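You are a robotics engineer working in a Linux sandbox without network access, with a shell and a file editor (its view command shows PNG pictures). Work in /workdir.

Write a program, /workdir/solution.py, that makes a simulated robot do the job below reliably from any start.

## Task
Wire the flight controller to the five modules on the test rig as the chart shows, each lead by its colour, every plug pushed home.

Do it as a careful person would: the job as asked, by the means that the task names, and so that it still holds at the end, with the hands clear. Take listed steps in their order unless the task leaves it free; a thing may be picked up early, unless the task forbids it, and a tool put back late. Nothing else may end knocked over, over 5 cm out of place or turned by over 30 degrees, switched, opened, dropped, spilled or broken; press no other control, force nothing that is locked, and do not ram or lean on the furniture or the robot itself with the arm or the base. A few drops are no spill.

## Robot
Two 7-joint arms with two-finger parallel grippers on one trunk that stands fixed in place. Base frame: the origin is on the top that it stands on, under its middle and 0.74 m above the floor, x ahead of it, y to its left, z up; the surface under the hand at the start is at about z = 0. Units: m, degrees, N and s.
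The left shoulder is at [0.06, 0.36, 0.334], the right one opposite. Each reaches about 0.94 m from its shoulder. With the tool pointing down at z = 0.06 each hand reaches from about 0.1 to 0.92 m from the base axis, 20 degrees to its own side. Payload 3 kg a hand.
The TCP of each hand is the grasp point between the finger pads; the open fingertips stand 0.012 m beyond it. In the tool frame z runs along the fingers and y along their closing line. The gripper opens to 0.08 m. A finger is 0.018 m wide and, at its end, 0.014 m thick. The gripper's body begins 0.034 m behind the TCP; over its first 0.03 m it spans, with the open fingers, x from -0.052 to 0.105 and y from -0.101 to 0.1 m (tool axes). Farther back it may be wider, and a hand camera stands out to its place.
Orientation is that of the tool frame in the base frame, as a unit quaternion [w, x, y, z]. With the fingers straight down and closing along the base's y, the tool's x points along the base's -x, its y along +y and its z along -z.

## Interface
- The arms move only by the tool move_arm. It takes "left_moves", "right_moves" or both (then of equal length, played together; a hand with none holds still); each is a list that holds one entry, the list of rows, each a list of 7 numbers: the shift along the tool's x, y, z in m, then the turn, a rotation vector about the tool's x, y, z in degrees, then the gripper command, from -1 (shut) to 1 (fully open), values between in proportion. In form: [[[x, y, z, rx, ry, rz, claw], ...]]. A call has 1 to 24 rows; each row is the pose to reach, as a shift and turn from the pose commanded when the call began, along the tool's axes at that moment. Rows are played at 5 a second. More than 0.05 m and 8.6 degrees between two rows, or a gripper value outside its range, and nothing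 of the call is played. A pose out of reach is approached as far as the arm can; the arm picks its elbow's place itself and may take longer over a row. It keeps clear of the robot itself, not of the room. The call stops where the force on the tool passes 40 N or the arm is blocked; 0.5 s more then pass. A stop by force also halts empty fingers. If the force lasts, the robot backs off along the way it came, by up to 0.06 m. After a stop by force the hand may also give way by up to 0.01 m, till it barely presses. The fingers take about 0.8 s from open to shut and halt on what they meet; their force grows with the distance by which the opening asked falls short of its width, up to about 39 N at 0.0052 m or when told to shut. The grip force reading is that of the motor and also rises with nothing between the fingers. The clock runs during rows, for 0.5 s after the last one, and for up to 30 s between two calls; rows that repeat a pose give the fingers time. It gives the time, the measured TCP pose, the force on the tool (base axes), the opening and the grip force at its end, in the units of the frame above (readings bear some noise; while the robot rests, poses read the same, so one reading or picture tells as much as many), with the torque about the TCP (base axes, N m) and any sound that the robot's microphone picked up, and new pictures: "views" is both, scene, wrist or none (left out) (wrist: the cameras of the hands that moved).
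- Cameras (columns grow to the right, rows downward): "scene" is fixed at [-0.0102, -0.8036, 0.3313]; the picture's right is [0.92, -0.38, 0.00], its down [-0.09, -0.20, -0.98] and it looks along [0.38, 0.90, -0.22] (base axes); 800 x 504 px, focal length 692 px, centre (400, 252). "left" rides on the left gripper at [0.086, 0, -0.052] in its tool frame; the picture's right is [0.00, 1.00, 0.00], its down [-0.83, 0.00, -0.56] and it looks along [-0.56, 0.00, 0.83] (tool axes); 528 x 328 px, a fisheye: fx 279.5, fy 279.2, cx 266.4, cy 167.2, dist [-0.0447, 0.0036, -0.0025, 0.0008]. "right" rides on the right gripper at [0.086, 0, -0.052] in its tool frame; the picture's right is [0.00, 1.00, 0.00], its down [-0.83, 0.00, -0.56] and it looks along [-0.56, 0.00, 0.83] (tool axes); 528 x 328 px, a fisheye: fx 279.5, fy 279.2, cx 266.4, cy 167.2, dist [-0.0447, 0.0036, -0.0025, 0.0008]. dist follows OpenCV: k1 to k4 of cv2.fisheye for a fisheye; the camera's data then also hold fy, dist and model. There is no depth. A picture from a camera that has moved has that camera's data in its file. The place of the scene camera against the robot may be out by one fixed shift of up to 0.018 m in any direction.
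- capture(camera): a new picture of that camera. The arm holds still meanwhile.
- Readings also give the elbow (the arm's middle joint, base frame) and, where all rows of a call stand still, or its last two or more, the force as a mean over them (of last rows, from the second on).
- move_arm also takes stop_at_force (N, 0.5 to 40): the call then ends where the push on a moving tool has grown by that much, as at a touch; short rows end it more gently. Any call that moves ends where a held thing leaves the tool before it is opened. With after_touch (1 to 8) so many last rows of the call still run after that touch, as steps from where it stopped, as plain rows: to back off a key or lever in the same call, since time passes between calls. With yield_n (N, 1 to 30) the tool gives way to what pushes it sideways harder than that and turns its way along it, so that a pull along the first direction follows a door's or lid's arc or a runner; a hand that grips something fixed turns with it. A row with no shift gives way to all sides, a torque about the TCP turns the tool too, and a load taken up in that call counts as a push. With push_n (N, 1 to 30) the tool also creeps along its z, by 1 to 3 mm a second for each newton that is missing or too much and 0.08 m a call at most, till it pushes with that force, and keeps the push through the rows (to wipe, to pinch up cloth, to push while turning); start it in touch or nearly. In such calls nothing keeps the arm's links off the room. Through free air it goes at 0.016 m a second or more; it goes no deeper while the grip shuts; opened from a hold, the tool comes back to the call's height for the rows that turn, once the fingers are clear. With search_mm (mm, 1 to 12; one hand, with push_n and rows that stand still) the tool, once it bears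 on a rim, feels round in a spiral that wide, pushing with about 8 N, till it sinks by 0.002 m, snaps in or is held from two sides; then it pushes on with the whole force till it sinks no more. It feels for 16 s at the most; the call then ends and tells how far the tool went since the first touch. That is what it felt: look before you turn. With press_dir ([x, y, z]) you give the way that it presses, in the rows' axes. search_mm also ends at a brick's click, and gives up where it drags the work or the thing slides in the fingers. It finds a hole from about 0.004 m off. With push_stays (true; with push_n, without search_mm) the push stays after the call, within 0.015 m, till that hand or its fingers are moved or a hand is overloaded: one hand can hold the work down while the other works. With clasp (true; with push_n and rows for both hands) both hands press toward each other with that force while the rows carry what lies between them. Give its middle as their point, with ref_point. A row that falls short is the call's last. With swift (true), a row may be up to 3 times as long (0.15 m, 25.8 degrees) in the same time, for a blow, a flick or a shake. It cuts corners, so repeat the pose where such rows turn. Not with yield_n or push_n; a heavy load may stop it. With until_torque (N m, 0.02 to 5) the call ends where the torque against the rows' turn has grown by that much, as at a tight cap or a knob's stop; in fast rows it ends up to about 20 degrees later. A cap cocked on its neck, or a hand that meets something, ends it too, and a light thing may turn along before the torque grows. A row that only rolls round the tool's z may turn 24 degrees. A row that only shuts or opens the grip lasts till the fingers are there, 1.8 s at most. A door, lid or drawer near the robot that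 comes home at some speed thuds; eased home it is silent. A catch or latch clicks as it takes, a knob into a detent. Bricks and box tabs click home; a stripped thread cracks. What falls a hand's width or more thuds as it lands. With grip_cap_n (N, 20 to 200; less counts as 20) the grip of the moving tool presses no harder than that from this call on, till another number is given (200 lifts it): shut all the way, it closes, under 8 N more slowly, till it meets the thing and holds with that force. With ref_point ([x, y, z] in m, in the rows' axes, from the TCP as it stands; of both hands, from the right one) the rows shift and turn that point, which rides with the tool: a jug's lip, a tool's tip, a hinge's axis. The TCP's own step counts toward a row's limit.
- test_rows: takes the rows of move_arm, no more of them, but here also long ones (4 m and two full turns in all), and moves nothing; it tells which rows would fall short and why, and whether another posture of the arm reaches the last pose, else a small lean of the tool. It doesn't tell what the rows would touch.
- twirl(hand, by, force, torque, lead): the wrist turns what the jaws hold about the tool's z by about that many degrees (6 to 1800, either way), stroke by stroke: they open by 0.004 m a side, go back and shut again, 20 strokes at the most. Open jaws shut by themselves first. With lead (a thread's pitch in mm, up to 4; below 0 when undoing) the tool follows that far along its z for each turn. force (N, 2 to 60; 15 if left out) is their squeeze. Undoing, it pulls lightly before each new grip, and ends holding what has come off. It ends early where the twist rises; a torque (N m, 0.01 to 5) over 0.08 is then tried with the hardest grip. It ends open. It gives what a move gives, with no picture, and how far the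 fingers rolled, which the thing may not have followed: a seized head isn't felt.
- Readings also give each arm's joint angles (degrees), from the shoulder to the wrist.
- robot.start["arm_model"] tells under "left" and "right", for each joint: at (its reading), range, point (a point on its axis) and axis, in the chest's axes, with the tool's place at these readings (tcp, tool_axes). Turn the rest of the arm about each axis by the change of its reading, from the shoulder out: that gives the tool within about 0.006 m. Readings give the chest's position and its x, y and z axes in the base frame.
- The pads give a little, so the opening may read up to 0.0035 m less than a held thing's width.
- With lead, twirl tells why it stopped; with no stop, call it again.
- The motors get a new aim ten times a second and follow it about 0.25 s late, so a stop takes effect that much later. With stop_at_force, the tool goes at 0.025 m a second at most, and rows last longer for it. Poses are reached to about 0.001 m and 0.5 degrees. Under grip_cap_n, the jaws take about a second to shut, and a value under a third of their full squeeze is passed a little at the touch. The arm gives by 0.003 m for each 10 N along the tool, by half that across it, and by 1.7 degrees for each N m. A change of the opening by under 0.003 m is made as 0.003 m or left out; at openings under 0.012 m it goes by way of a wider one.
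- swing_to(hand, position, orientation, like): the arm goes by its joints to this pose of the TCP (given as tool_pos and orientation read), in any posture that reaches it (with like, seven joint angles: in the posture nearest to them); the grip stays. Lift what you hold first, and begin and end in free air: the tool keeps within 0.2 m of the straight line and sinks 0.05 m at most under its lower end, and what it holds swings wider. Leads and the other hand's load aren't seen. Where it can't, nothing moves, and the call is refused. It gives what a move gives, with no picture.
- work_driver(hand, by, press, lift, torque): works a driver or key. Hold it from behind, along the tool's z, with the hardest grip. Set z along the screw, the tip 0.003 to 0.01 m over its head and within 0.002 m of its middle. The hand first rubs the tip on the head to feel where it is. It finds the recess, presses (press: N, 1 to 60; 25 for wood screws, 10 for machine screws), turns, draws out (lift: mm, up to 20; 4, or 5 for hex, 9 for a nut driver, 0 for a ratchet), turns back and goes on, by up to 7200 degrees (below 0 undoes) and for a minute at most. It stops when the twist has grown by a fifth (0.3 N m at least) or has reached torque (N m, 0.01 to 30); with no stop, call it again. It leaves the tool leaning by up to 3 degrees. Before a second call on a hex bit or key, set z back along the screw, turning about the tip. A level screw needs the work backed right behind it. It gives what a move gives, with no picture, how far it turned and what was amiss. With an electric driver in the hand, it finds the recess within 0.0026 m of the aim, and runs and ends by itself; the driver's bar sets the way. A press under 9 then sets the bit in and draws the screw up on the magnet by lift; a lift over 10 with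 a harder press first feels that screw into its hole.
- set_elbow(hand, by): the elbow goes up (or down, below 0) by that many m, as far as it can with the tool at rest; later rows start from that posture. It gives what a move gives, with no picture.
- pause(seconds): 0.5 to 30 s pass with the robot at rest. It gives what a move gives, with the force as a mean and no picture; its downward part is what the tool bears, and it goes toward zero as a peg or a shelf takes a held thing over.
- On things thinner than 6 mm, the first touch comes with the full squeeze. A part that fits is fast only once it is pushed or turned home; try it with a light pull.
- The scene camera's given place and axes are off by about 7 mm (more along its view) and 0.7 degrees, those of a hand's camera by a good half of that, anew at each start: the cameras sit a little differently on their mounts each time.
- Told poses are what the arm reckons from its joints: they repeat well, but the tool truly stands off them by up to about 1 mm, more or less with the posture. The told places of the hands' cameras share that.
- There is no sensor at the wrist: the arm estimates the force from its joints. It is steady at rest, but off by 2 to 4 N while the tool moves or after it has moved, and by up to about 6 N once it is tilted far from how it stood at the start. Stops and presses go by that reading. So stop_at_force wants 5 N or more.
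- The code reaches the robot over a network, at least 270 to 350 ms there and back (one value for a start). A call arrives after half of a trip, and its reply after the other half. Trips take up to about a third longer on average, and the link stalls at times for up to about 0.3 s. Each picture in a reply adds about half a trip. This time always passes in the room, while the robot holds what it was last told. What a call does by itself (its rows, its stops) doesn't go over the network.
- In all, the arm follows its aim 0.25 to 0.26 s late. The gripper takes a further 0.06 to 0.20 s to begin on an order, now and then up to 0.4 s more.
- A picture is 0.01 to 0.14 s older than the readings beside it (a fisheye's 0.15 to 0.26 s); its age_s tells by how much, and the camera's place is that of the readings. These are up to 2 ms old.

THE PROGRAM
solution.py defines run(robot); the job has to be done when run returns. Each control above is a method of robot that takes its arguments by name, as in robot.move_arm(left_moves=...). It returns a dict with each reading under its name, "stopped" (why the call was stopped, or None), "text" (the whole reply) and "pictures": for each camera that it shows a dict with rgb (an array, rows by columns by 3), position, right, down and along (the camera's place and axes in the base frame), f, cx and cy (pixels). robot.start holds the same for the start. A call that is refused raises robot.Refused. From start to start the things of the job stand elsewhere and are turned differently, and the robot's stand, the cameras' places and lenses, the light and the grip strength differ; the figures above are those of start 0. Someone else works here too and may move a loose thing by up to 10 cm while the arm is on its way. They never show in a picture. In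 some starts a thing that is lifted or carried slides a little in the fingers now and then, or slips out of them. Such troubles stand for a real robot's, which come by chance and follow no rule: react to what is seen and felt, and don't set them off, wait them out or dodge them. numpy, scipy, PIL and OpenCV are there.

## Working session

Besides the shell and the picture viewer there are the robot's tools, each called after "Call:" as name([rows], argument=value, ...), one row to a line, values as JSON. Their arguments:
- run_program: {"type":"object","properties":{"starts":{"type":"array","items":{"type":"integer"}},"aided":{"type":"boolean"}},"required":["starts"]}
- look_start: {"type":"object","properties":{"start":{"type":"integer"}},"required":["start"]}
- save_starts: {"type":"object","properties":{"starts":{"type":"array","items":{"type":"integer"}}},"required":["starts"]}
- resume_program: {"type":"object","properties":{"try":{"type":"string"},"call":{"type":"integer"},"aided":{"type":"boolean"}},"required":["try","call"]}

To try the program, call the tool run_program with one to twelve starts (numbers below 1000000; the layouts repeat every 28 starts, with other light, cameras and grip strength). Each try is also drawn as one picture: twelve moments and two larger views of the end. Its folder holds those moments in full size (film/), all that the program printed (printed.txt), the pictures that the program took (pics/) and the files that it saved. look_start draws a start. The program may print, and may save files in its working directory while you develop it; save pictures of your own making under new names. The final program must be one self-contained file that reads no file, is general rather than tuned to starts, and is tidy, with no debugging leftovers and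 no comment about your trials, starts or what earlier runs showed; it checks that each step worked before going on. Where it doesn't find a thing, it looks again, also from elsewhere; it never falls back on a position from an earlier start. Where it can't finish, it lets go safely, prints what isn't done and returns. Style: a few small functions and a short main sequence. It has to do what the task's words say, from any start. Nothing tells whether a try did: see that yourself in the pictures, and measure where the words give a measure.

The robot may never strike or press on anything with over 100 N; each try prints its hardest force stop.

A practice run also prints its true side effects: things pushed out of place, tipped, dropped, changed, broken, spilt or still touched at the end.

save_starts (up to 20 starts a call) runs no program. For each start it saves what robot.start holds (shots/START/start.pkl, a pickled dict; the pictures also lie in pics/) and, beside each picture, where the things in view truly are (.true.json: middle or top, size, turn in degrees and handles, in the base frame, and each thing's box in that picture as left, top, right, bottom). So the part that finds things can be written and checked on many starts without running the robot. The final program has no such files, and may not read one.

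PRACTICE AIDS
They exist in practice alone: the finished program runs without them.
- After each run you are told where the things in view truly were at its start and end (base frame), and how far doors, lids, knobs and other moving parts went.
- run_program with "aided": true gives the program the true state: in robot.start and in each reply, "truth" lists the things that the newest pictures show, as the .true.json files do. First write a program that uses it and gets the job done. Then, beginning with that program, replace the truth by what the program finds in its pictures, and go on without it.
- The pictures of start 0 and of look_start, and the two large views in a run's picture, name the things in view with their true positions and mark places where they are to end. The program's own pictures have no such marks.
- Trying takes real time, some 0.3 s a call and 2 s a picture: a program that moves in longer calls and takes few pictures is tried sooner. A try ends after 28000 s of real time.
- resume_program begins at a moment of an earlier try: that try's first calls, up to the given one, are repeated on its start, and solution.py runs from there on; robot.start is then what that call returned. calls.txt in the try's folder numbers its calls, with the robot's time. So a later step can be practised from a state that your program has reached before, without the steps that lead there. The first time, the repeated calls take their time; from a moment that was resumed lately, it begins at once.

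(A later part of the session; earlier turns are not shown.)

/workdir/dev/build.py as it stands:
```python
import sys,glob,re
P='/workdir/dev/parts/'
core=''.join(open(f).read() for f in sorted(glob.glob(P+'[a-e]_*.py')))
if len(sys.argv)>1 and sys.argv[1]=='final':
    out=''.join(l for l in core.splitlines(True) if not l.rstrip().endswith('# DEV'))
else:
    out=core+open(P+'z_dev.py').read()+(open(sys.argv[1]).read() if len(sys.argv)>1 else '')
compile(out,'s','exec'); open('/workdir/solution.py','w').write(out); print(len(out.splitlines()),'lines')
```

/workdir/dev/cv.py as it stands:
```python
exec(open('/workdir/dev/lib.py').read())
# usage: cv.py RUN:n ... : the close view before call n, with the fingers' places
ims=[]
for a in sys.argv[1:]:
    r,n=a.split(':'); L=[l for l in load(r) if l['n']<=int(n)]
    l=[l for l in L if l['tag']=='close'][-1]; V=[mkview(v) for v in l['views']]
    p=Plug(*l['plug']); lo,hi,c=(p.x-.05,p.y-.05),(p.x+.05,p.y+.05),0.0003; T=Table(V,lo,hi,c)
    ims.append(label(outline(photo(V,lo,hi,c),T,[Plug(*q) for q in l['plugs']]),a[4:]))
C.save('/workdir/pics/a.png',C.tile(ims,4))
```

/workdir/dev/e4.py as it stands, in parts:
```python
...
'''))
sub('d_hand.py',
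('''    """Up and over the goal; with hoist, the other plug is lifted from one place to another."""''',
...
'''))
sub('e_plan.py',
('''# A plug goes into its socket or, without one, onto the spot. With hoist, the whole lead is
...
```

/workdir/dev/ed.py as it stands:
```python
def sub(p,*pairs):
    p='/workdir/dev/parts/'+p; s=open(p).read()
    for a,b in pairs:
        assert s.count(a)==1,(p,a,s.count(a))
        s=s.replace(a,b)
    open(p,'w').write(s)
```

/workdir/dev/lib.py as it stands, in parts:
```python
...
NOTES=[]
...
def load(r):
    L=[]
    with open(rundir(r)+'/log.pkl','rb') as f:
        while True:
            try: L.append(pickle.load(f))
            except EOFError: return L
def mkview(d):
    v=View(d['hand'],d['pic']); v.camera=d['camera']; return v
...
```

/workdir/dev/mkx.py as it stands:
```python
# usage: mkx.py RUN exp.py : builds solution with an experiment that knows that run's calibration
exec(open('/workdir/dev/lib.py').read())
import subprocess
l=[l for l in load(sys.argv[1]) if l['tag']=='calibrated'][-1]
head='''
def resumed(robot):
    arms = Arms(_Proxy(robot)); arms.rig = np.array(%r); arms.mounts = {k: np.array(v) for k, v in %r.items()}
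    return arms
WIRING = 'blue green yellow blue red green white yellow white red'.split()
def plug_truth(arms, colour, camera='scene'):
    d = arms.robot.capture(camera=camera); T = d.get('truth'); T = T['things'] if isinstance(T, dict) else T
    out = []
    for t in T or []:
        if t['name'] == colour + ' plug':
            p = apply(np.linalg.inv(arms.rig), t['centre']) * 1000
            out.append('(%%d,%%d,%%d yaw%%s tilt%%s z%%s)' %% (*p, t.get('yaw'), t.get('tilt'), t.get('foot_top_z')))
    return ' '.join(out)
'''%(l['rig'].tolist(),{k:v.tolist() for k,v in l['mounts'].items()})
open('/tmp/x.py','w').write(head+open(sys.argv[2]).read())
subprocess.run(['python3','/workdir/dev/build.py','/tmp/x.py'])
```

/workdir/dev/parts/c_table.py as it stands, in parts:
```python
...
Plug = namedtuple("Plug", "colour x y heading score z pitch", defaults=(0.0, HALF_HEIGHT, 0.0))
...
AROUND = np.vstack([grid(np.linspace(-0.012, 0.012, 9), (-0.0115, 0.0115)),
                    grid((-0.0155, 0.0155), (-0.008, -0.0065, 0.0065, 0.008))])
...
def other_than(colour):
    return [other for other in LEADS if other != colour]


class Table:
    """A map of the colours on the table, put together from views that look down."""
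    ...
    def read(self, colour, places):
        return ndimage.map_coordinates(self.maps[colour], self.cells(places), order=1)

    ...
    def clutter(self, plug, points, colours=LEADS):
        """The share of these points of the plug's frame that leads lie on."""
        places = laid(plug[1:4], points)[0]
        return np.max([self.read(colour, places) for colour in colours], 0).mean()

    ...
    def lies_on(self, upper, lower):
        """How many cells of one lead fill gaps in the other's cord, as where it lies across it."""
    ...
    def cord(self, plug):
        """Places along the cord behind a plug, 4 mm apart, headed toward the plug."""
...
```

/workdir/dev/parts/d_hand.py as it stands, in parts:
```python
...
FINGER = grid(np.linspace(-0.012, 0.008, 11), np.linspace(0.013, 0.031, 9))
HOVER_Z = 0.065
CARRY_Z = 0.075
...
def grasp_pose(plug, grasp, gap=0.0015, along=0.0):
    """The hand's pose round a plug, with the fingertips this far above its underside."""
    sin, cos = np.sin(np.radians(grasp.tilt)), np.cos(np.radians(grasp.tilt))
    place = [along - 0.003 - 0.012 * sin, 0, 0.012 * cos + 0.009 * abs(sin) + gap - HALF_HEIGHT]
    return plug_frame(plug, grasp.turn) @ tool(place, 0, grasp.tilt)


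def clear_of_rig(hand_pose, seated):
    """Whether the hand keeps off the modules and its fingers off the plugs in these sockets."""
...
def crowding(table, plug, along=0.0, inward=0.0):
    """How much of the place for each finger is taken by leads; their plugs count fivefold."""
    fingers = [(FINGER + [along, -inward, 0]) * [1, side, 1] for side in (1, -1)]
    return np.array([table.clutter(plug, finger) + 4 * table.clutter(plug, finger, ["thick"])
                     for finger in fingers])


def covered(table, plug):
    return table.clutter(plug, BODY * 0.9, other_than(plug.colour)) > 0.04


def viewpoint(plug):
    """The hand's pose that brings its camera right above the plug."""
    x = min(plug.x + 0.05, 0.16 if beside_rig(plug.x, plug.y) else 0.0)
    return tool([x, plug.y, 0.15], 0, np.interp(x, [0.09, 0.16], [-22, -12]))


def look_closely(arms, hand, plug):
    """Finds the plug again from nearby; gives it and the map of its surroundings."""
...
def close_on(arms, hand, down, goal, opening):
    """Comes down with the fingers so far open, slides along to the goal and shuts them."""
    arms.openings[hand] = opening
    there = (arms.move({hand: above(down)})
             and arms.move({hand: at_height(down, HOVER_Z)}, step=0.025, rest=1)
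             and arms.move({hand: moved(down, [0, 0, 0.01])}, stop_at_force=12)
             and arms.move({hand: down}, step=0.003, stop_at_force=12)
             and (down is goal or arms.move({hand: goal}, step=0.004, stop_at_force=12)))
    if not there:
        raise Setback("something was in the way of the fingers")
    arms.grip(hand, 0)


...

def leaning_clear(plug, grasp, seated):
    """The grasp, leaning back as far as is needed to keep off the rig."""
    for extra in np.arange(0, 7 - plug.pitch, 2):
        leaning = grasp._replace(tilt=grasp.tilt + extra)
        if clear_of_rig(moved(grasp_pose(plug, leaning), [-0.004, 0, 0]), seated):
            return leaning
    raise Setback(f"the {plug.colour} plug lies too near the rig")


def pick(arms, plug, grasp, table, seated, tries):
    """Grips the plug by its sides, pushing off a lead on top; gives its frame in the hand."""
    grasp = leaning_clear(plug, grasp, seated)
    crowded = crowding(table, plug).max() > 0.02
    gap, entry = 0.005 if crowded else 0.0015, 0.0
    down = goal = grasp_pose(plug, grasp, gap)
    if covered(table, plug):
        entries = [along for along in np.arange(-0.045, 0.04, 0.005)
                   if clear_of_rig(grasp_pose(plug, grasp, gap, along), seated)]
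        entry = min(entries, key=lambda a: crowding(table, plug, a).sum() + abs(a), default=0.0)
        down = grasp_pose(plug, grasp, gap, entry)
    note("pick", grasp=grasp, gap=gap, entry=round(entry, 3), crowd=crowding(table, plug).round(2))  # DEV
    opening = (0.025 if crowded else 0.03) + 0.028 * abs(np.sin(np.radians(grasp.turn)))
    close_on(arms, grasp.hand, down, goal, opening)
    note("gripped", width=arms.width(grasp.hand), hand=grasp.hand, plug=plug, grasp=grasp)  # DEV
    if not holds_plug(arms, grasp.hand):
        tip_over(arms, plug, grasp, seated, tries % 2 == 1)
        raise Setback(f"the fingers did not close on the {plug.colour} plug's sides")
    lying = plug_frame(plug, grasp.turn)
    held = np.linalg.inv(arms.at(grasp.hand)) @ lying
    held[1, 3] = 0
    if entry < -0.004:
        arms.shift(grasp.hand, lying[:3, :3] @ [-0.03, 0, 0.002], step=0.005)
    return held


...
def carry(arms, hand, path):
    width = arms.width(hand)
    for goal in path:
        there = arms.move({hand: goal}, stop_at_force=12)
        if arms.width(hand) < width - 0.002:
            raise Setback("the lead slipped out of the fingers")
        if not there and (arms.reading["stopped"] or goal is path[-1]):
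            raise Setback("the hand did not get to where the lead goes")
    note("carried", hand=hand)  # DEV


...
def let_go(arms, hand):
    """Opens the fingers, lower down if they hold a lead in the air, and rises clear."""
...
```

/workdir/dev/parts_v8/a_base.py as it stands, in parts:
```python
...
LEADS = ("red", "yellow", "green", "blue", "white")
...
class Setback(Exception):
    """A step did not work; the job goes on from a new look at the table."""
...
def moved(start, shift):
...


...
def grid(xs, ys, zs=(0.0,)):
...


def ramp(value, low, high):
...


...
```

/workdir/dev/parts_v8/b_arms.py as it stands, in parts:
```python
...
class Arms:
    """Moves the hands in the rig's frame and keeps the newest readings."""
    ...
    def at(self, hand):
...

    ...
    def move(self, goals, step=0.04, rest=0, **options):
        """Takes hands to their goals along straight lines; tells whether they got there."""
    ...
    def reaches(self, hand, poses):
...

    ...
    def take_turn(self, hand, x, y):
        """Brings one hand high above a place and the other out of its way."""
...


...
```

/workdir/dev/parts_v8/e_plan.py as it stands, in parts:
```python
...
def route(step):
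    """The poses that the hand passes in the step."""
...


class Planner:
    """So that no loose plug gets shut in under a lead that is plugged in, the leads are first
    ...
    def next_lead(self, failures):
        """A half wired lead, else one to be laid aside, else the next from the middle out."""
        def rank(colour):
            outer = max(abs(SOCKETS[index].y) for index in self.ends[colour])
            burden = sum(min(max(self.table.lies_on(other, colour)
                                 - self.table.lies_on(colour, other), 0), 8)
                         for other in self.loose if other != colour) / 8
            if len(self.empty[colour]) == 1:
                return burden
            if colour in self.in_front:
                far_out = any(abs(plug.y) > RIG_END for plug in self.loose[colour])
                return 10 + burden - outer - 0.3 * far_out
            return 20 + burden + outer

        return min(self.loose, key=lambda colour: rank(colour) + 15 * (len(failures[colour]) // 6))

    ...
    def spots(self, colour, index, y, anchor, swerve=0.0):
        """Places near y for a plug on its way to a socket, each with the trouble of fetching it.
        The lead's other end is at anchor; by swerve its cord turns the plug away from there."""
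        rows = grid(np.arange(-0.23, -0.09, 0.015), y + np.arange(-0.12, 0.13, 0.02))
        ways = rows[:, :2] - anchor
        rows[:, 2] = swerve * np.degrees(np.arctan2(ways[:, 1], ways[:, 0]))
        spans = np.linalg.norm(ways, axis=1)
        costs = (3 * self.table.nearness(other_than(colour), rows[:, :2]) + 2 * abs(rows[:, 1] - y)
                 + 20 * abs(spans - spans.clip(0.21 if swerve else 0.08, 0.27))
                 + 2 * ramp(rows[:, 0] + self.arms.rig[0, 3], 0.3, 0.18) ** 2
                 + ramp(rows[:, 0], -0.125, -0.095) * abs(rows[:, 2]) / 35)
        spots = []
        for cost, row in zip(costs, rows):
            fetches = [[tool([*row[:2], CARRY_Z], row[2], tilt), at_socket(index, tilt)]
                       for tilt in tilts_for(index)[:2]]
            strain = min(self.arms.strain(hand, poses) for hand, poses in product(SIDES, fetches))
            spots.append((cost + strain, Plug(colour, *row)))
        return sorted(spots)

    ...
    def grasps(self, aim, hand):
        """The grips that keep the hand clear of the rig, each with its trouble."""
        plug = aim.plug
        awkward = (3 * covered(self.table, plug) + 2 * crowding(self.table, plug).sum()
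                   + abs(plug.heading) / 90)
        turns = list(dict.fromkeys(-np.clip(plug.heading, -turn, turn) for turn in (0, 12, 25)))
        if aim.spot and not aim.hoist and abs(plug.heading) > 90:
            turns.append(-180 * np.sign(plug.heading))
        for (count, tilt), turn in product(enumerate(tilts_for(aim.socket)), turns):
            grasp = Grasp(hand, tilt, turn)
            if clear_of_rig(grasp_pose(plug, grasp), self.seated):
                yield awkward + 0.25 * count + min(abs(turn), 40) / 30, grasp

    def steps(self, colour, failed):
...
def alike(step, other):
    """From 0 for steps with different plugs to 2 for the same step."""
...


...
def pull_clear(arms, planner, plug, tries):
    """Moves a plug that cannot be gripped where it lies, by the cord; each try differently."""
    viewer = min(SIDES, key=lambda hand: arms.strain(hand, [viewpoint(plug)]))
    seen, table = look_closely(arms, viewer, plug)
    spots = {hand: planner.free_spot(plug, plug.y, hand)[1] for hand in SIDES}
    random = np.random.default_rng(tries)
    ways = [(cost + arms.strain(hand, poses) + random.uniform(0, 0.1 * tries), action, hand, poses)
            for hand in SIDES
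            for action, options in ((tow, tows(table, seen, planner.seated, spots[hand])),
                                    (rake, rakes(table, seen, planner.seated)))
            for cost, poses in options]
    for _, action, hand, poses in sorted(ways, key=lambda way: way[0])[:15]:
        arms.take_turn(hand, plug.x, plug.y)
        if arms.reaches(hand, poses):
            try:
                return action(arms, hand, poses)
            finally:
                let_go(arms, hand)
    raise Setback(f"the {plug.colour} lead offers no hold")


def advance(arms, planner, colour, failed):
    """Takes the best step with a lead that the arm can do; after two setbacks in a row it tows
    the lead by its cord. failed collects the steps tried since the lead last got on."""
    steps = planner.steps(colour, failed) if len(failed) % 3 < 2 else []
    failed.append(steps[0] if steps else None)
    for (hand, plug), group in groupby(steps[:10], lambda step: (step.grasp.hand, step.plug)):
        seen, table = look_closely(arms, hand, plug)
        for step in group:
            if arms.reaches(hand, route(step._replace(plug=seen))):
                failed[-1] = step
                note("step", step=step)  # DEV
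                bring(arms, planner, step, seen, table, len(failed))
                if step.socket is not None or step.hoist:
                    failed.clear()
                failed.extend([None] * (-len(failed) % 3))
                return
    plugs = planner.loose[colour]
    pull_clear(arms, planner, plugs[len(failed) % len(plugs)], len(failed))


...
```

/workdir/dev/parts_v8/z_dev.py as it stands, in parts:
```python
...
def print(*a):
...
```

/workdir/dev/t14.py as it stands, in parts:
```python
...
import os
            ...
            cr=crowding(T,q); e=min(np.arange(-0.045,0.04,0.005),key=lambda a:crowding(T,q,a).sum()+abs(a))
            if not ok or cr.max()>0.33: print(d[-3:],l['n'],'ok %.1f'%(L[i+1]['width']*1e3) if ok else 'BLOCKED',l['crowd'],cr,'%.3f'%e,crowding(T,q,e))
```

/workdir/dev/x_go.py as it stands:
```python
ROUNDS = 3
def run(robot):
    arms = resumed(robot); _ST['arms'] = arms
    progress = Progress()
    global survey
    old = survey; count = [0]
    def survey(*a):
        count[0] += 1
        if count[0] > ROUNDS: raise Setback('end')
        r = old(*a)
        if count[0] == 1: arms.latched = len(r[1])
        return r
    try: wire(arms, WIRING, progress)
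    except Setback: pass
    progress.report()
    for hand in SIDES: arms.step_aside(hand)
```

View /workdir/pics/a.png

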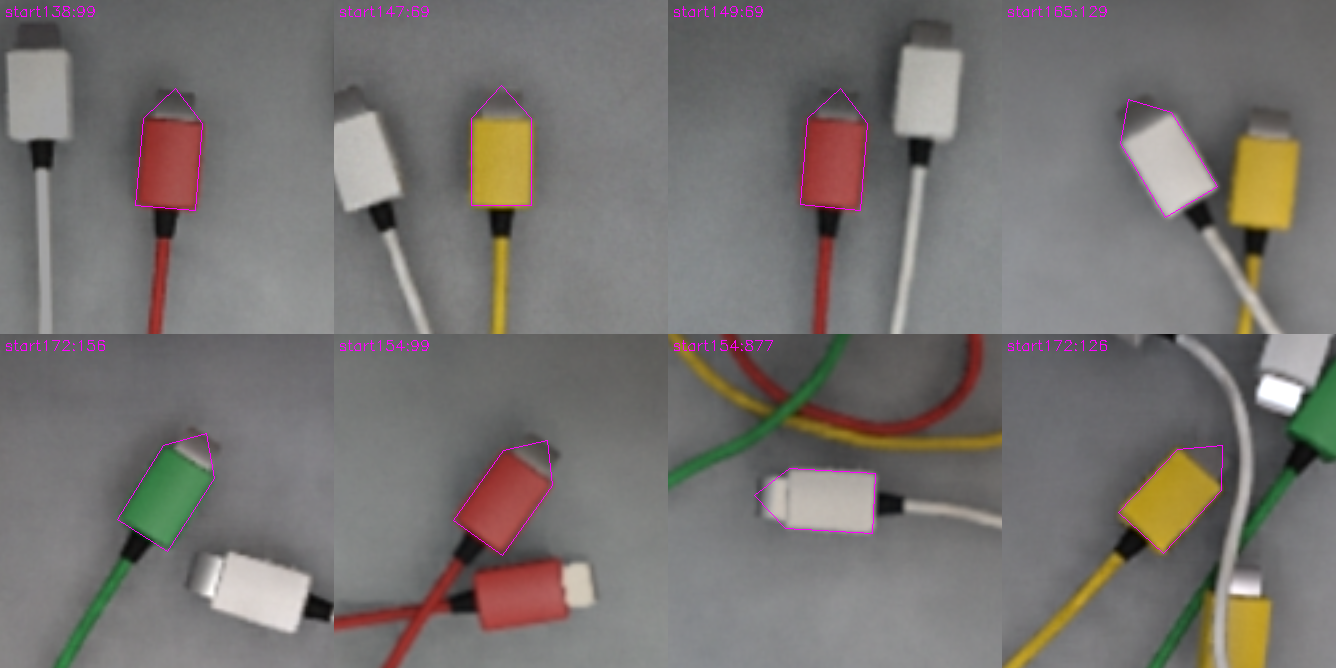

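```bash
cd /workdir; python3 - <<'E'
exec(open('dev/ed.py').read())
sub('d_hand.py',('''    """How much of the place for each finger is taken by leads; their plugs count fivefold."""
    fingers = [(FINGER + [along, -inward, 0]) * [1, side, 1] for side in (1, -1)]
    return np.array([table.clutter(plug, finger) + 4 * table.clutter(plug, finger, ["thick"])
                     for finger in fingers])
''','''    """How much of the place for each finger is taken by leads; plugs near it count far more."""
    def share(points, side, colours):
        return table.clutter(plug, (points + [along, -inward, 0]) * [1, side, 1], colours)
    return np.array([share(FINGER, side, LEADS) + 5 * share(NEAR_FINGER, side, ["thick"])
                     for side in (1, -1)])
'''),
('''HOVER_Z =''','''NEAR_FINGER = grid(np.linspace(-0.018, 0.014, 11), np.linspace(0.013, 0.034, 9))
HOVER_Z ='''),
('''def leaning_clear(plug, grasp, seated):
    """The grasp, leaning back as far as is needed to keep off the rig."""
    for extra in np.arange(0, 7 - plug.pitch, 2):
''','''def leaning_clear(plug, grasp, seated):
    """The grasp, leaning back to keep off the rig and in case the plug sinks flat; or None."""
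    for extra in np.arange(min(-plug.pitch, 4, 26 - grasp.tilt), 7 - plug.pitch, 2):
'''),
('''            return leaning
    raise Setback(f"the {plug.colour} plug lies too near the rig")
''','''            return leaning
    return None
'''),
('''    """Grips the plug by its sides, pushing off a lead on top; gives its frame in the hand."""
    grasp = leaning_clear(plug, grasp, seated)
    crowded = crowding(table, plug).max() > 0.02
''','''    """Grips the plug by its sides, sliding the fingers along it to push other leads away;
    gives its frame in the hand."""
    grasp = leaning_clear(plug, grasp, seated)
    if grasp is None:
        raise Setback(f"the {plug.colour} plug lies too near the rig")
    crowded = crowding(table, plug).max() > 0.02
'''),
('''    if covered(table, plug):
        entries''','''    if covered(table, plug) or crowding(table, plug).max() > 0.6:
        entries'''),
('''        there = arms.move({hand: goal}, stop_at_force=12)
''','''        hangs_free = min(arms.at(hand)[2, 3], goal[2, 3]) > 0.4
        there = arms.move({hand: goal}, stop_at_force=25 if hangs_free else 12)
'''))
sub('e_plan.py',('ramp(rows[:, 0], -0.125, -0.095)','ramp(rows[:, 0], -0.11, -0.095)'),
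('''    for _, action, hand, poses in sorted(ways, key=lambda way: way[0])[:15]:
        arms.take_turn(hand, plug.x, plug.y)
        if arms.reaches(hand, poses):
            try:
                return action(arms, hand, poses)
            finally:
                let_go(arms, hand)
''','''    ways.sort(key=lambda way: way[0])
    for hand, group in groupby(ways[:15], lambda way: way[1]):
        arms.take_turn(hand, plug.x, plug.y)
        for _, _, action, poses in group:
            if arms.reaches(hand, poses):
                try:
                    return action(arms, hand, poses)
                finally:
                    let_go(arms, hand)
'''),
('0.1 * tries), action, hand, poses)','0.1 * tries), hand, action, poses)'),
('''    """Takes the best step with a lead that the arm can do; after two setbacks in a row it tows
    the lead by its cord. failed collects the steps tried since the lead last got on."""
    steps = planner.steps(colour, failed) if len(failed) % 3 < 2 else []
    failed.append(steps[0] if steps else None)
    for (hand, plug), group in groupby(steps[:10], lambda step: (step.grasp.hand, step.plug)):
        seen, table = look_closely(arms, hand, plug)
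        for step in group:
            if arms.reaches(hand, route(step._replace(plug=seen))):
''','''    """Takes the best step with a lead that the arm can do; a plug that stays put after two steps
    is moved by its cord. failed collects the steps tried since the lead last got on."""
    steps, plugs = planner.steps(colour, failed), planner.loose[colour]
    troubled = steps[0].plug if steps else plugs[len(failed) % len(plugs)]
    if steps and len(failed) > 1 and all(failed[-2:]) and alike(steps[0], failed[-1]):
        steps = []
    failed.append(steps[0] if steps else None)
    for (hand, plug), group in groupby(steps[:10], lambda step: (step.grasp.hand, step.plug)):
        seen, table = look_closely(arms, hand, plug)
        for step in group:
            if (leaning_clear(seen, step.grasp, planner.seated)
                    and arms.reaches(hand, route(step._replace(plug=seen)))):
'''),
('''                failed.extend([None] * (-len(failed) % 3))
                return
    plugs = planner.loose[colour]
    pull_clear(arms, planner, plugs[len(failed) % len(plugs)], len(failed))
''','''                return
    pull_clear(arms, planner, troubled, len(failed))
'''))
E
sed -i 's/if ok and max(l\[.crowd.\])<0.03: continue/pass/; s/cr.max()>0.33/cr.max()>0.45/' dev/t14.py; python3 dev/t14.py 027 030 033;  awk 'length>100 && !/# DEV/' dev/parts/[a-e]*.py
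```

```text
137 640 BLOCKED [0.   0.15] [0.   0.18] -0.035 [0. 0.]
138 99 BLOCKED [0. 0.] [0.26 0.  ] -0.010 [0. 0.]
143 129 BLOCKED [0.47 0.  ] [2.84 0.  ] -0.035 [0. 0.]
143 146 BLOCKED [0.49 0.  ] [2.88 0.  ] 0.035 [0. 0.]
147 69 BLOCKED [0. 0.] [0.28 0.  ] 0.025 [0. 0.]
147 146 BLOCKED [0.57 0.13] [2.09 0.11] -0.030 [0. 0.]
147 195 BLOCKED [0.74 0.  ] [3.46 0.  ] -0.035 [0. 0.]
159 173 BLOCKED [0.07 0.66] [0.09 2.66] -0.045 [0. 0.]
159 192 BLOCKED [0.13 0.58] [0.38 2.35] -0.045 [0. 0.]
159 236 ok 0.0 [0.   0.17] [0.  0.6] 0.015 [0. 0.]
149 69 BLOCKED [0.   0.07] [0.   0.43] -0.005 [0.  0.1]
154 99 BLOCKED [0.   0.31] [0.   1.92] 0.020 [0. 0.]
154 116 BLOCKED [0.75 0.  ] [3.3 0. ] 0.035 [0. 0.]
154 222 ok 17.1 [0.   0.05] [0.   0.71] 0.010 [0. 0.]
154 877 ok 17.1 [0.  0.4] [0.   0.56] -0.045 [0.   0.28]
165 129 BLOCKED [0.   0.27] [0.   1.95] 0.020 [0. 0.]
165 146 BLOCKED [0.   0.28] [0.   1.96] 0.020 [0. 0.]
165 203 BLOCKED [0.   0.23] [0.  1.8] 0.015 [0. 0.]
165 220 BLOCKED [0.   0.21] [0.  1.7] 0.015 [0. 0.]
172 126 ok 16.9 [0.   0.26] [0.   0.52] -0.045 [0.   0.11]
172 156 BLOCKED [0.   0.21] [0.   1.33] 0.020 [0. 0.]
172 173 BLOCKED [0.   0.22] [0.   1.38] 0.020 [0. 0.]
```

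```bash
cd /workdir; python3 - <<'E'
exec(open('dev/ed.py').read())
sub('d_hand.py',('crowding(table, plug).max() > 0.6','crowding(table, plug).max() > 0.4'))
sub('e_plan.py',('troubled = steps[0].plug if steps else','troubled = steps[0].plug if steps and len(failed) < 4 else'))
E
sed -i 's/^ROUNDS = .*/ROUNDS = 2/' dev/x_go.py; python3 dev/mkx.py 033_start165 dev/x_go.py
```

```text
1417 lines
```

Call:
resume_program(try="033_start165", call=120)

```text
start 165: the program ran to its end; ended at 517 s after 46 calls; force stops 0; side effects: none; picture: runs/034_start165/film.png
truly, at the start (base frame, m): yellow lead middle [0.237, -0.244, 0.004]; yellow plug middle [0.36, -0.209, 0.007], turned -97.0 degrees; yellow plug middle [0.335, -0.312, 0.007], turned -96.0 degrees; blue lead middle [0.204, 0.178, 0.003]; blue plug middle [0.328, 0.174, 0.007], turned -117.0 degrees; blue plug middle [0.281, 0.081, 0.007], turned -117.0 degrees; red lead middle [0.27, -0.076, 0.003]; red plug middle [0.36, 0.007, 0.007], turned -70.0 degrees; red plug middle [0.393, -0.088, 0.007], turned -77.0 degrees; green lead middle [0.26, -0.343, 0.003]; green plug middle [0.382, -0.365, 0.007], turned -124.0 degrees; green plug middle [0.322, -0.45, 0.007], turned -124.0 degrees; white lead middle [0.265, -0.087, 0.004]; white plug middle [0.398, -0.038, 0.007], turned -88.0 degrees; white plug middle [0.352, -0.15, 0.007], turned -89.0 degrees; wiring chart middle [0.669, -0.1, 0.133], turned -90.0 degrees
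truly, at the end (base frame, m): yellow lead middle [0.291, -0.201, 0.003]; yellow plug middle [0.434, -0.168, 0.007], turned -121.0 degrees; yellow plug middle [0.345, -0.322, 0.007], turned -119.0 degrees; blue lead middle [0.427, 0.272, 0.004]; blue plug middle [0.261, 0.345, 0.007], turned 55.0 degrees; blue plug middle [0.596, 0.342, 0.009], turned -63.0 degrees; red lead middle [0.426, -0.459, 0.004]; red plug middle [0.597, -0.542, 0.009], turned -109.0 degrees; red plug middle [0.243, -0.468, 0.007], turned 81.0 degrees; green lead middle [0.425, -0.545, 0.003]; green plug middle [0.598, -0.611, 0.009], turned -113.0 degrees; green plug middle [0.258, -0.617, 0.007], turned 127.0 degrees; white lead middle [0.309, -0.303, 0.011]; white plug middle [0.268, -0.503, 0.008], turned -6.0 degrees; white plug middle [0.424, -0.135, 0.008], turned 143.0 degrees
[21] Trying again: the fingers did not close on the white plug's sides.
[44] Trying again: the fingers did not close on the white plug's sides.
[44] Not plugged in: GPS module, RADIO, CAM, GPS, BAT, RX, VTX, CAMERA, VIDEO, POWER.
```

```bash
cd /workdir; python3 dev/tl.py 034_start165 | cut -c1-200; sed -i 's/^ROUNDS = .*/ROUNDS = 3/' dev/x_go.py; python3 dev/mkx.py 033_start172 dev/x_go.py
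```

```text
5 .......... L0 $7.3 w(-101,-81,33) R/-10/0 >130,-560 ^-170,-530 crowd[0 1.98] e-0.045 g3.2 => the fingers did not close on the w
27 .......... L0 $10.4 w(-78,-61,46) R/4/-25 >130,-560 ^-170,-530 crowd[0 2.49] e-0.045 g0.0 => the fingers did not close on the w => Not plugged in: GPS module, RADIO,
1417 lines
```

Call:
resume_program(try="033_start172", call=90)

```text
start 172: the program ran to its end; ended at 603 s after 109 calls; force stops 0; side effects: none; picture: runs/035_start172/film.png
truly, at the start (base frame, m): yellow lead middle [0.189, -0.147, 0.003]; yellow plug middle [0.312, -0.129, 0.007], turned -106.0 degrees; yellow plug middle [0.282, -0.23, 0.007], turned -108.0 degrees; blue lead middle [0.243, 0.237, 0.003]; blue plug middle [0.346, 0.305, 0.007], turned -81.0 degrees; blue plug middle [0.362, 0.202, 0.007], turned -81.0 degrees; red lead middle [0.228, 0.093, 0.003]; red plug middle [0.336, 0.153, 0.007], turned -86.0 degrees; red plug middle [0.343, 0.049, 0.007], turned -86.0 degrees; green lead middle [0.275, -0.272, 0.003]; green plug middle [0.397, -0.289, 0.007], turned -124.0 degrees; green plug middle [0.341, -0.377, 0.007], turned -123.0 degrees; white lead middle [0.288, -0.096, 0.003]; white plug middle [0.361, -0.063, 0.007], turned -62.0 degrees; white plug middle [0.41, -0.154, 0.007], turned -62.0 degrees; wiring chart middle [0.667, -0.081, 0.133], turned -91.0 degrees
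truly, at the end (base frame, m): yellow lead middle [0.426, -0.422, 0.005]; yellow plug middle [0.598, -0.49, 0.01], turned -116.0 degrees; yellow plug middle [0.256, -0.49, 0.007], turned 125.0 degrees; blue lead middle [0.427, 0.316, 0.004]; blue plug middle [0.255, 0.376, 0.007], turned 59.0 degrees; blue plug middle [0.594, 0.393, 0.009], turned -63.0 degrees; red lead middle [0.427, 0.391, 0.004]; red plug middle [0.262, 0.465, 0.007], turned 51.0 degrees; red plug middle [0.596, 0.462, 0.009], turned -61.0 degrees; green lead middle [0.349, 0.033, 0.015]; green plug middle [0.452, 0.135, 0.036], turned -89.0 degrees; green plug middle [0.452, -0.065, 0.036], turned -90.0 degrees; white lead middle [0.561, -0.5, 0.013]; white plug middle [0.468, -0.452, 0.007], turned 69.0 degrees; white plug middle [0.659, -0.482, 0.007], turned 1.0 degrees
[107] Not plugged in: GPS module, CAM, GPS, BAT, VTX, CAMERA, VIDEO, POWER.
```

```bash
cd /workdir; python3 dev/tl.py 035_start172 | cut -c1-200
```

```text
5 .......... L0 $1.6 y(-155,-77,-15) R/-20/0 >130,-440 ^-170,-410 g17.7
35 .......... L0 $3.3 !reach(e arm is stretched) [38>-75,-326,150 short43 F1,1,0] g(-126,-326,-33) L/12/0 5 ^-125,185 SNAP5/-7.7 SNAP1/-12.2 SNAP1/-19.8
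77 .....#.... L1 $0.6 g(-130,194,54) R/12/0 1 SNAP6/-11.7 SNAP1/-17.5 => Not plugged in: GPS module, CAM, G
```

```bash
cd /workdir; grep -o " g1[678]\.[0-9]" /tmp/all.txt | tr '\n' ' '; cat > dev/t15.py <<'E'
exec(open('/workdir/dev/lib.py').read())
import os
W=[]
for d in sorted(sum((glob.glob('/workdir/runs/%s_*'%r) for r in sys.argv[1:]),[])):
    L=load(os.path.basename(d))
    for i,l in enumerate(L):
        if l['tag']=='close': c=l
        if l['tag']=='pick' and i+1<len(L) and L[i+1]['tag']=='gripped' and l['gap']<0.003:
            p=Plug(*c['plug']); T=Table([mkview(c['views'][0])],(p.x-.05,p.y-.05),(p.x+.05,p.y+.05),0.0008); q=Plug(*c['plugs'][0])
            a=T.clutter(q,AROUND,other_than(q.colour)); w=L[i+1]['width']*1e3; W.append(w)
            if a>0.04 or 17.45<w<19: print(d[-3:],l['n'],q.colour,'%.1f'%w,'%.2f'%a,end=' | ')
print(np.percentile(W,[10,50,90,97]))
E
python3 dev/t15.py 027 030 033; python3 dev/cv.py 033_start172:104
```

```text
 g18.1  g18.4 136 362 green 17.0 0.05 | 138 146 white 17.5 0.00 | 139 387 green 17.2 0.04 | 159 141 yellow 18.4 0.03 | 159 305 yellow 17.2 0.05 | 149 605 green 17.2 0.04 | 165 416 green 17.1 0.05 | 165 877 white 20.3 0.08 | 165 950 white 20.3 0.04 | 172 99 yellow 17.5 0.00 | 181 507 red 17.1 0.04 | 187 129 yellow 17.6 0.03 | [16.9 17.2 17.3 17.4]
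```

View /workdir/pics/a.png

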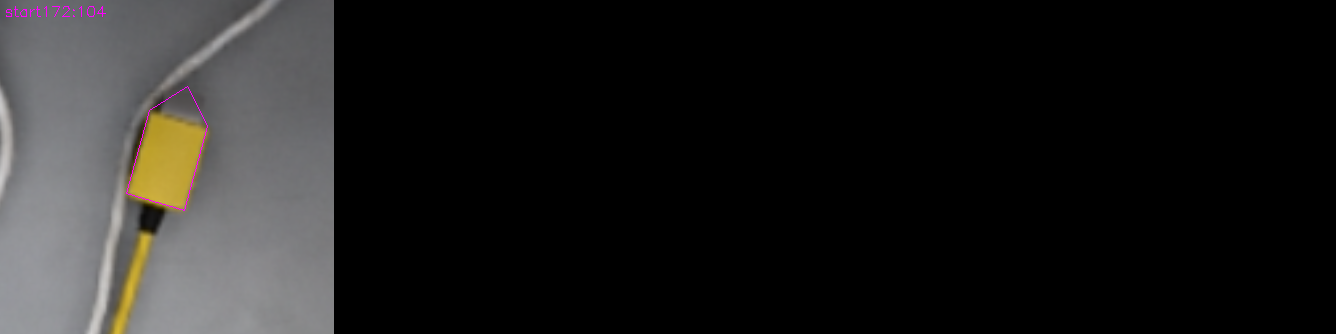

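```bash
cd /workdir; python3 - <<'E'
exec(open('dev/ed.py').read())
sub('d_hand.py',('''def viewpoint(plug):''','''def way_in(table, plug, entries):
    """Where along the plug the fingers come down: off it, if other leads must be pushed away."""
    if not covered(table, plug) and crowding(table, plug).max() < 0.4:
        return 0.0
    return min(entries, key=lambda a: crowding(table, plug, a).sum() + abs(a), default=0.0)


def viewpoint(plug):'''),
('''    crowded = crowding(table, plug).max() > 0.02
    gap, entry = 0.005 if crowded else 0.0015, 0.0
    down = goal = grasp_pose(plug, grasp, gap)
    if covered(table, plug) or crowding(table, plug).max() > 0.4:
        entries = [along for along in np.arange(-0.045, 0.04, 0.005)
                   if clear_of_rig(grasp_pose(plug, grasp, gap, along), seated)]
        entry = min(entries, key=lambda a: crowding(table, plug, a).sum() + abs(a), default=0.0)
        down = grasp_pose(plug, grasp, gap, entry)
''','''    crowded = (crowding(table, plug).max() > 0.02
               or table.clutter(plug, AROUND * [2, 1, 1], other_than(plug.colour)) > 0.01)
    gap = 0.005 if crowded else 0.0015
    entry = way_in(table, plug, [along for along in ENTRIES
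                                 if clear_of_rig(grasp_pose(plug, grasp, gap, along), seated)])
'''),
('close_on(arms, grasp.hand, down, goal, opening)','close_on(arms, grasp.hand, *(grasp_pose(plug, grasp, gap, a) for a in (entry, 0)), opening)'),
('(down is goal or arms.move(','(np.allclose(down, goal) or arms.move('),
('''             and (np.allclose(down, goal) or arms.move({hand: goal}, step=0.004, stop_at_force=12)))''','''             and (np.allclose(down, goal) or arms.move({hand: goal}, step=0.004, stop_at_force=12)))'''),
('''HOVER_Z =''','''ENTRIES = np.arange(-0.045, 0.04, 0.005)
HOVER_Z ='''))
sub('e_plan.py',('''        plug = aim.plug
''','''        plug, entry = aim.plug, way_in(self.table, aim.plug, ENTRIES)
'''),
('''                yield awkward + 0.25 * count + min(abs(turn), 40) / 30, grasp
''','''                barred = not clear_of_rig(grasp_pose(plug, grasp, along=1.3 * entry), self.seated)
                yield awkward + 2 * barred + 0.25 * count + min(abs(turn), 40) / 30, grasp
'''),
('return 10 + burden - outer','return 20 + burden - outer'),('return 20 + burden + outer','return 40 + burden + outer'),
('rank(colour) + 15 * (len(failures[colour]) // 6))','rank(colour) + len(failures[colour]) ** 2 / 3)'),
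('''"""A half wired lead, else one to be laid aside, else the next from the middle out."""''','''"""A half wired lead, else one to be laid aside, else the next from the middle out;
        a lead that keeps giving trouble has to wait."""'''))
E
awk 'length>100 && !/# DEV/' dev/parts/[a-e]*.py; sed -i 's/T.clutter(q,AROUND,/T.clutter(q,AROUND*[2,1,1],/; s/a>0.04/a>0.01/' dev/t15.py; python3 dev/t15.py 027 030 033;  python3 dev/mkx.py 033_start165 dev/x_go.py
```

```text
137 558 white 17.2 0.02 | 138 146 white 17.5 0.00 | 142 579 red 20.7 0.03 | 159 141 yellow 18.4 0.07 | 159 340 green 17.2 0.12 | 144 161 green 17.0 0.09 | 165 877 white 20.3 0.04 | 165 950 white 20.3 0.13 | 172 99 yellow 17.5 0.01 | 182 519 blue 17.0 0.15 | 187 129 yellow 17.6 0.10 | [16.9 17.2 17.3 17.4]
1424 lines
```

Call:
resume_program(try="033_start165", call=120)

```text
start 165: the program ran to its end; ended at 742 s after 113 calls; force stops 0; side effects: none; picture: runs/036_start165/film.png
truly, at the start (base frame, m): yellow lead middle [0.237, -0.244, 0.004]; yellow plug middle [0.36, -0.209, 0.007], turned -97.0 degrees; yellow plug middle [0.335, -0.312, 0.007], turned -96.0 degrees; blue lead middle [0.204, 0.178, 0.003]; blue plug middle [0.328, 0.174, 0.007], turned -117.0 degrees; blue plug middle [0.281, 0.081, 0.007], turned -117.0 degrees; red lead middle [0.27, -0.076, 0.003]; red plug middle [0.36, 0.007, 0.007], turned -70.0 degrees; red plug middle [0.393, -0.088, 0.007], turned -77.0 degrees; green lead middle [0.26, -0.343, 0.003]; green plug middle [0.382, -0.365, 0.007], turned -124.0 degrees; green plug middle [0.322, -0.45, 0.007], turned -124.0 degrees; white lead middle [0.265, -0.087, 0.004]; white plug middle [0.398, -0.038, 0.007], turned -88.0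 degrees; white plug middle [0.352, -0.15, 0.007], turned -89.0 degrees; wiring chart middle [0.669, -0.1, 0.133], turned -90.0 degrees
truly, at the end (base frame, m): yellow lead middle [0.428, 0.341, 0.004]; yellow plug middle [0.264, 0.416, 0.007], turned 51.0 degrees; blue lead middle [0.427, 0.272, 0.004]; blue plug middle [0.261, 0.345, 0.007], turned 55.0 degrees; blue plug middle [0.596, 0.342, 0.009], turned -63.0 degrees; red lead middle [0.423, -0.46, 0.004]; red plug middle [0.596, -0.542, 0.009], turned -109.0 degrees; red plug middle [0.236, -0.47, 0.008], turned 88.0 degrees; green lead middle [0.425, -0.545, 0.003]; green plug middle [0.598, -0.611, 0.009], turned -113.0 degrees; green plug middle [0.258, -0.617, 0.007], turned 127.0 degrees; white lead middle [0.345, -0.229, 0.019]; white plug middle [0.452, -0.31, 0.036], turned 90.0 degrees; white plug middle [0.452, -0.155, 0.036], turned 90.0 degrees
[111] Not plugged in: GPS module, RADIO, CAM, GPS, BAT, RX, CAMERA, POWER.
```

```bash
cd /workdir; python3 dev/tl.py 036_start165 | cut -c1-200
```

```text
5 .......... L0 $1.8 y(-131,-213,-16) L/4/0 >130,510 ^-170,480
35 .......... L0 $2.9 w(-103,-81,37) R/0/0 6 ^-110,-250 b1.35 nohole nohole nohole SNAP6/-16.8 SNAP1/-22.6
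80 ......#... L1 $2.1 !reach(e arm is stretched) [83>-67,-250,150 short21 F0,2,0] w(-117,-250,-41) L/22/0 8 SNAP6/-10.5 SNAP1/-14.6 SNAP1/-20.5 => Not plugged in: GPS module, RADIO,
```

```bash
cd /workdir; sed -i 's/other_than(plug.colour)) > 0.01)/other_than(plug.colour)) > 0.005)/' dev/parts/d_hand.py; sed -i 's/a>0.01/a>0.005/; s/%.2f.%a/%.3f'"'"'%a/' dev/t15.py; python3 dev/t15.py 033; sed -i 's/^ROUNDS = .*/ROUNDS = 2/' dev/x_go.py; python3 dev/mkx.py 033_start172 dev/x_go.py
```

```text
165 877 white 20.3 0.042 | 165 950 white 20.3 0.128 | 172 99 yellow 17.5 0.006 | 182 519 blue 17.0 0.154 | 187 129 yellow 17.6 0.103 | [16.9 17.1 17.3 17.4]
1424 lines
```

Call:
resume_program(try="033_start172", call=147)

```text
start 172: the program ran to its end; ended at 662 s after 55 calls; force stops 0; side effects: none; picture: runs/037_start172/film.png
truly, at the start (base frame, m): yellow lead middle [0.189, -0.147, 0.003]; yellow plug middle [0.312, -0.129, 0.007], turned -106.0 degrees; yellow plug middle [0.282, -0.23, 0.007], turned -108.0 degrees; blue lead middle [0.243, 0.237, 0.003]; blue plug middle [0.346, 0.305, 0.007], turned -81.0 degrees; blue plug middle [0.362, 0.202, 0.007], turned -81.0 degrees; red lead middle [0.228, 0.093, 0.003]; red plug middle [0.336, 0.153, 0.007], turned -86.0 degrees; red plug middle [0.343, 0.049, 0.007], turned -86.0 degrees; green lead middle [0.275, -0.272, 0.003]; green plug middle [0.397, -0.289, 0.007], turned -124.0 degrees; green plug middle [0.341, -0.377, 0.007], turned -123.0 degrees; white lead middle [0.288, -0.096, 0.003]; white plug middle [0.361, -0.063, 0.007], turned -62.0 degrees; white plug middle [0.41, -0.154, 0.007], turned -62.0 degrees; wiring chart middle [0.667, -0.081, 0.133], turned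 -91.0 degrees
truly, at the end (base frame, m): yellow lead middle [0.44, -0.407, 0.008]; yellow plug middle [0.601, -0.495, 0.01], turned -132.0 degrees; yellow plug middle [0.279, -0.477, 0.008], turned 154.0 degrees; blue lead middle [0.427, 0.316, 0.004]; blue plug middle [0.594, 0.393, 0.009], turned -63.0 degrees; red lead middle [0.427, 0.391, 0.004]; red plug middle [0.596, 0.462, 0.009], turned -61.0 degrees; green lead middle [0.432, 0.449, 0.004]; green plug middle [0.28, 0.54, 0.007], turned 45.0 degrees; green plug middle [0.6, 0.513, 0.009], turned -60.0 degrees; white lead middle [0.276, -0.237, 0.035]; white plug middle [0.321, -0.159, 0.014], turned 37.0 degrees; white plug middle [0.298, -0.227, 0.009], turned -111.0 degrees
[21] Trying again: the fingers did not close on the green plug's sides.
[53] Not plugged in: GPS module, RADIO, CAM, GPS, BAT, RX, VTX, CAMERA, VIDEO, POWER.
```

```bash
cd /workdir; python3 dev/tl.py 037_start172 | cut -c1-200
```

```text
5 .......... L0 $9.4 g(-66,-235,-33) R/4/25 >130,-520 ^-170,-490 crowd[0 1.28] e-0.04 g0.0 => the fingers did not close on the g
27 .......... L0 $11.5 !reach(e arm is stretched) [30>-70,-335,150 short56 F2,2,0] g(-121,-335,-37) L/14/0 >130,560 ^-170,530 crowd[2.66 0] e-0.045 heard: thud, thud !f [49>124,560,15 short3 F0,0,0] =
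```

```bash
cd /workdir; python3 - <<'E'
exec(open('dev/ed.py').read())
sub('d_hand.py',('def way_in(table, plug, entries):','def way_in(table, plug):'),
('''    return min(entries, key=lambda a: crowding(table, plug, a).sum() + abs(a), default=0.0)
''','''    return min(np.arange(-0.045, 0.04, 0.005),
               key=lambda along: crowding(table, plug, along).sum() + max(-along, 1.8 * along))
'''),
('ENTRIES = np.arange(-0.045, 0.04, 0.005)\n',''),
('''    gap = 0.005 if crowded else 0.0015
    entry = way_in(table, plug, [along for along in ENTRIES
                                 if clear_of_rig(grasp_pose(plug, grasp, gap, along), seated)])
''','''    gap, entry = 0.005 if crowded else 0.0015, way_in(table, plug)
'''),
('def leaning_clear(plug, grasp, seated):','def leaning_clear(table, plug, grasp, seated):'),
('''        if clear_of_rig(moved(grasp_pose(plug, leaning), [-0.004, 0, 0]), seated):
''','''        if all(clear_of_rig(moved(grasp_pose(plug, leaning, along=along), [-0.004, 0, 0]), seated)
               for along in (0, way_in(table, plug))):
'''),
('grasp = leaning_clear(plug, grasp, seated)','grasp = leaning_clear(table, plug, grasp, seated)'))
sub('e_plan.py',('way_in(self.table, aim.plug, ENTRIES)','way_in(self.table, aim.plug)'),
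('''            if clear_of_rig(grasp_pose(plug, grasp), self.seated):
                barred = not clear_of_rig(grasp_pose(plug, grasp, along=1.3 * entry), self.seated)
                yield awkward + 2 * barred + 0.25''','''            if all(clear_of_rig(grasp_pose(plug, grasp, along=a), self.seated) for a in (0, entry)):
                yield awkward + 0.25'''),
('leaning_clear(seen, step.grasp,','leaning_clear(table, seen, step.grasp,'))
E
awk 'length>100 && !/# DEV/' dev/parts/[a-e]*.py; sed -i 's/^ROUNDS = .*/ROUNDS = 3/' dev/x_go.py; python3 dev/mkx.py 033_start172 dev/x_go.py; python3 - <<'E'
exec(open('/workdir/dev/lib.py').read())
class R: start={}
for r,n in (('033_start165',125),('033_start172',152),('030_start154',95),('027_start143',125),('027_start147',142),('027_start159',167)):
    L=load(r); l=[l for l in L if l['tag']=='survey' and l['n']==n][0]
    T=Table([mkview(v) for v in l['views']],(-0.36,-0.62),(0.22,0.62),0.0015); a=Arms(R); a.rig=l['rig']
    pl=Planner(a,T,l['wiring'],{i for i,o in enumerate(l['outs']) if o}); t=time.time()
    c=pl.next_lead({c:[] for c in LEADS}); print(r,c,[(u,v,T.lies_on(u,v)) for u in LEADS for v in LEADS if u!=v and T.lies_on(u,v)])
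    for c in pl.in_front:
        s=pl.steps(c,[]); print('  ',c,len(s),(np.round(s[0].plug[1:4],3),s[0].grasp,round(way_in(T,s[0].plug),3),NOTES[-1][1]['best'][0][0]) if s else None)
E
```

```text
1422 lines
033_start165 white [('red', 'white', np.int64(8)), ('yellow', 'white', np.int64(5)), ('white', 'red', np.int64(8)), ('white', 'yellow', np.int64(5))]
   yellow 39 (array([ -0.13,  -0.21, -15.48]), Grasp(hand='left', tilt=4, turn=np.float64(-0.0)), 0.0, np.float64(1.8))
   white 23 (array([-0.1 , -0.08, 32.97]), Grasp(hand='right', tilt=-10, turn=np.float64(-12.0)), np.float64(0.02), np.float64(7.7))
033_start172 green [('yellow', 'white', np.int64(27)), ('green', 'white', np.int64(18)), ('white', 'yellow', np.int64(12)), ('white', 'green', np.int64(19))]
   green 17 (array([ -0.12,  -0.33, -34.04]), Grasp(hand='left', tilt=14, turn=np.float64(-0.0)), np.float64(-0.025), np.float64(11.6))
   white 2 (array([-0.09, -0.26, 73.61]), Grasp(hand='left', tilt=14, turn=np.float64(-25.0)), 0.0, np.float64(10.4))
030_start154 red [('red', 'blue', np.int64(36)), ('red', 'white', np.int64(2)), ('blue', 'red', np.int64(30))]
   red 19 (array([ -0.09,   0.23, -34.9 ]), Grasp(hand='right', tilt=4, turn=np.float64(12.0)), np.float64(0.02), np.float64(9.0))
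   yellow 45 (array([-0.13, -0.18, 11.73]), Grasp(hand='left', tilt=4, turn=np.float64(-0.0)), 0.0, np.float64(0.8))
   white 32 (array([-0.07, -0.08,  3.62]), Grasp(hand='left', tilt=4, turn=np.float64(-0.0)), 0.0, np.float64(0.9))
027_start143 yellow [('red', 'blue', np.int64(20)), ('green', 'blue', np.int64(6)), ('blue', 'red', np.int64(3)), ('blue', 'green', np.int64(43)), ('white', 'yellow', np.int64(6)), ('white', 'green', np.int64(2))]
   yellow 43 (array([-0.1 , -0.12, 26.34]), Grasp(hand='left', tilt=4, turn=np.float64(-0.0)), np.float64(-0.035), np.float64(6.8))
   green 9 (array([-0.06, -0.28, 24.35]), Grasp(hand='left', tilt=4, turn=np.float64(-0.0)), 0.0, np.float64(10.2))
027_start147 white [('red', 'white', np.int64(8)), ('white', 'red', np.int64(57))]
   red 50 (array([-0.08,  0.1 , 29.71]), Grasp(hand='right', tilt=4, turn=np.float64(-12.0)), 0.0, np.float64(7.6))
   white 40 (array([ -0.14,   0.06, -84.01]), Grasp(hand='left', tilt=4, turn=np.float64(-0.0)), np.float64(-0.035), np.float64(11.1))
027_start159 yellow [('yellow', 'green', np.int64(8)), ('green', 'yellow', np.int64(5))]
   yellow 12 (array([  -0.02,   -0.46, -104.19]), Grasp(hand='right', tilt=12, turn=np.float64(25.0)), np.float64(-0.04), np.float64(7.7))
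```

```bash
cd /workdir; sed -i 's/^ROUNDS = .*/ROUNDS = 2/' dev/x_go.py; python3 dev/mkx.py 030_start154 dev/x_go.py
```

```text
1422 lines
```

Call:
resume_program(try="030_start154", call=90)

```text
start 154: the program ran to its end; ended at 519 s after 62 calls; force stops 0; side effects: none; picture: runs/038_start154/film.png
truly, at the start (base frame, m): yellow lead middle [0.218, -0.205, 0.003]; yellow plug middle [0.317, -0.129, 0.007], turned -77.0 degrees; yellow plug middle [0.339, -0.231, 0.007], turned -77.0 degrees; blue lead middle [0.233, 0.208, 0.004]; blue plug middle [0.314, 0.307, 0.007], turned -61.0 degrees; blue plug middle [0.35, 0.213, 0.007], turned -59.0 degrees; red lead middle [0.282, 0.114, 0.004]; red plug middle [0.395, 0.165, 0.007], turned -90.0 degrees; red plug middle [0.394, 0.06, 0.007], turned -91.0 degrees; green lead middle [0.261, -0.4, 0.003]; green plug middle [0.371, -0.343, 0.007], turned -87.0 degrees; green plug middle [0.376, -0.447, 0.007], turned -87.0 degrees; white lead middle [0.281, -0.064, 0.003]; white plug middle [0.388, -0.026, 0.007], turned -87.0 degrees; white plug middle [0.394, -0.13, 0.007], turned -87.0 degrees; wiring chart middle [0.669, -0.05, 0.133], turned -90.0 degrees
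truly, at the end (base frame, m): yellow lead middle [0.219, -0.239, 0.003]; yellow plug middle [0.316, -0.216, 0.007], turned -104.0 degrees; yellow plug middle [0.336, -0.24, 0.007], turned -64.0 degrees; blue lead middle [0.28, -0.401, 0.023]; blue plug middle [0.261, -0.278, 0.012], turned 0.0 degrees; blue plug middle [0.316, -0.305, 0.008], turned 3.0 degrees; red lead middle [0.388, -0.55, 0.033]; red plug middle [0.578, -0.559, 0.009], turned 102.0 degrees; red plug middle [0.259, -0.457, 0.032], turned -129.0 degrees; green lead middle [0.425, -0.425, 0.004]; green plug middle [0.597, -0.491, 0.009], turned -114.0 degrees; green plug middle [0.257, -0.497, 0.007], turned 126.0 degrees; white lead middle [0.415, 0.35, 0.006]; white plug middle [0.303, 0.349, 0.007], turned -88.0 degrees; white plug middle [0.439, 0.464, 0.009], turned 149.0 degrees
[60] Not plugged in: GPS module, RADIO, CAM, GPS, BAT, RX, VTX, CAMERA, VIDEO, POWER.
```

```bash
cd /workdir; python3 dev/tl.py 038_start154 | cut -c1-200
```

```text
5 .......... L0 $8.9 r(-87,227,-35) R/4/12 >130,-510 ^-170,-480 crowd[0 1.96] e0.02 !f [26>126,-510,14 short4 F0,0,1]
36 .......... L0 $0.4 w(-83,-158,-9) L/4/0 >130,440 ^-170,410 => Not plugged in: GPS module, RADIO,
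```

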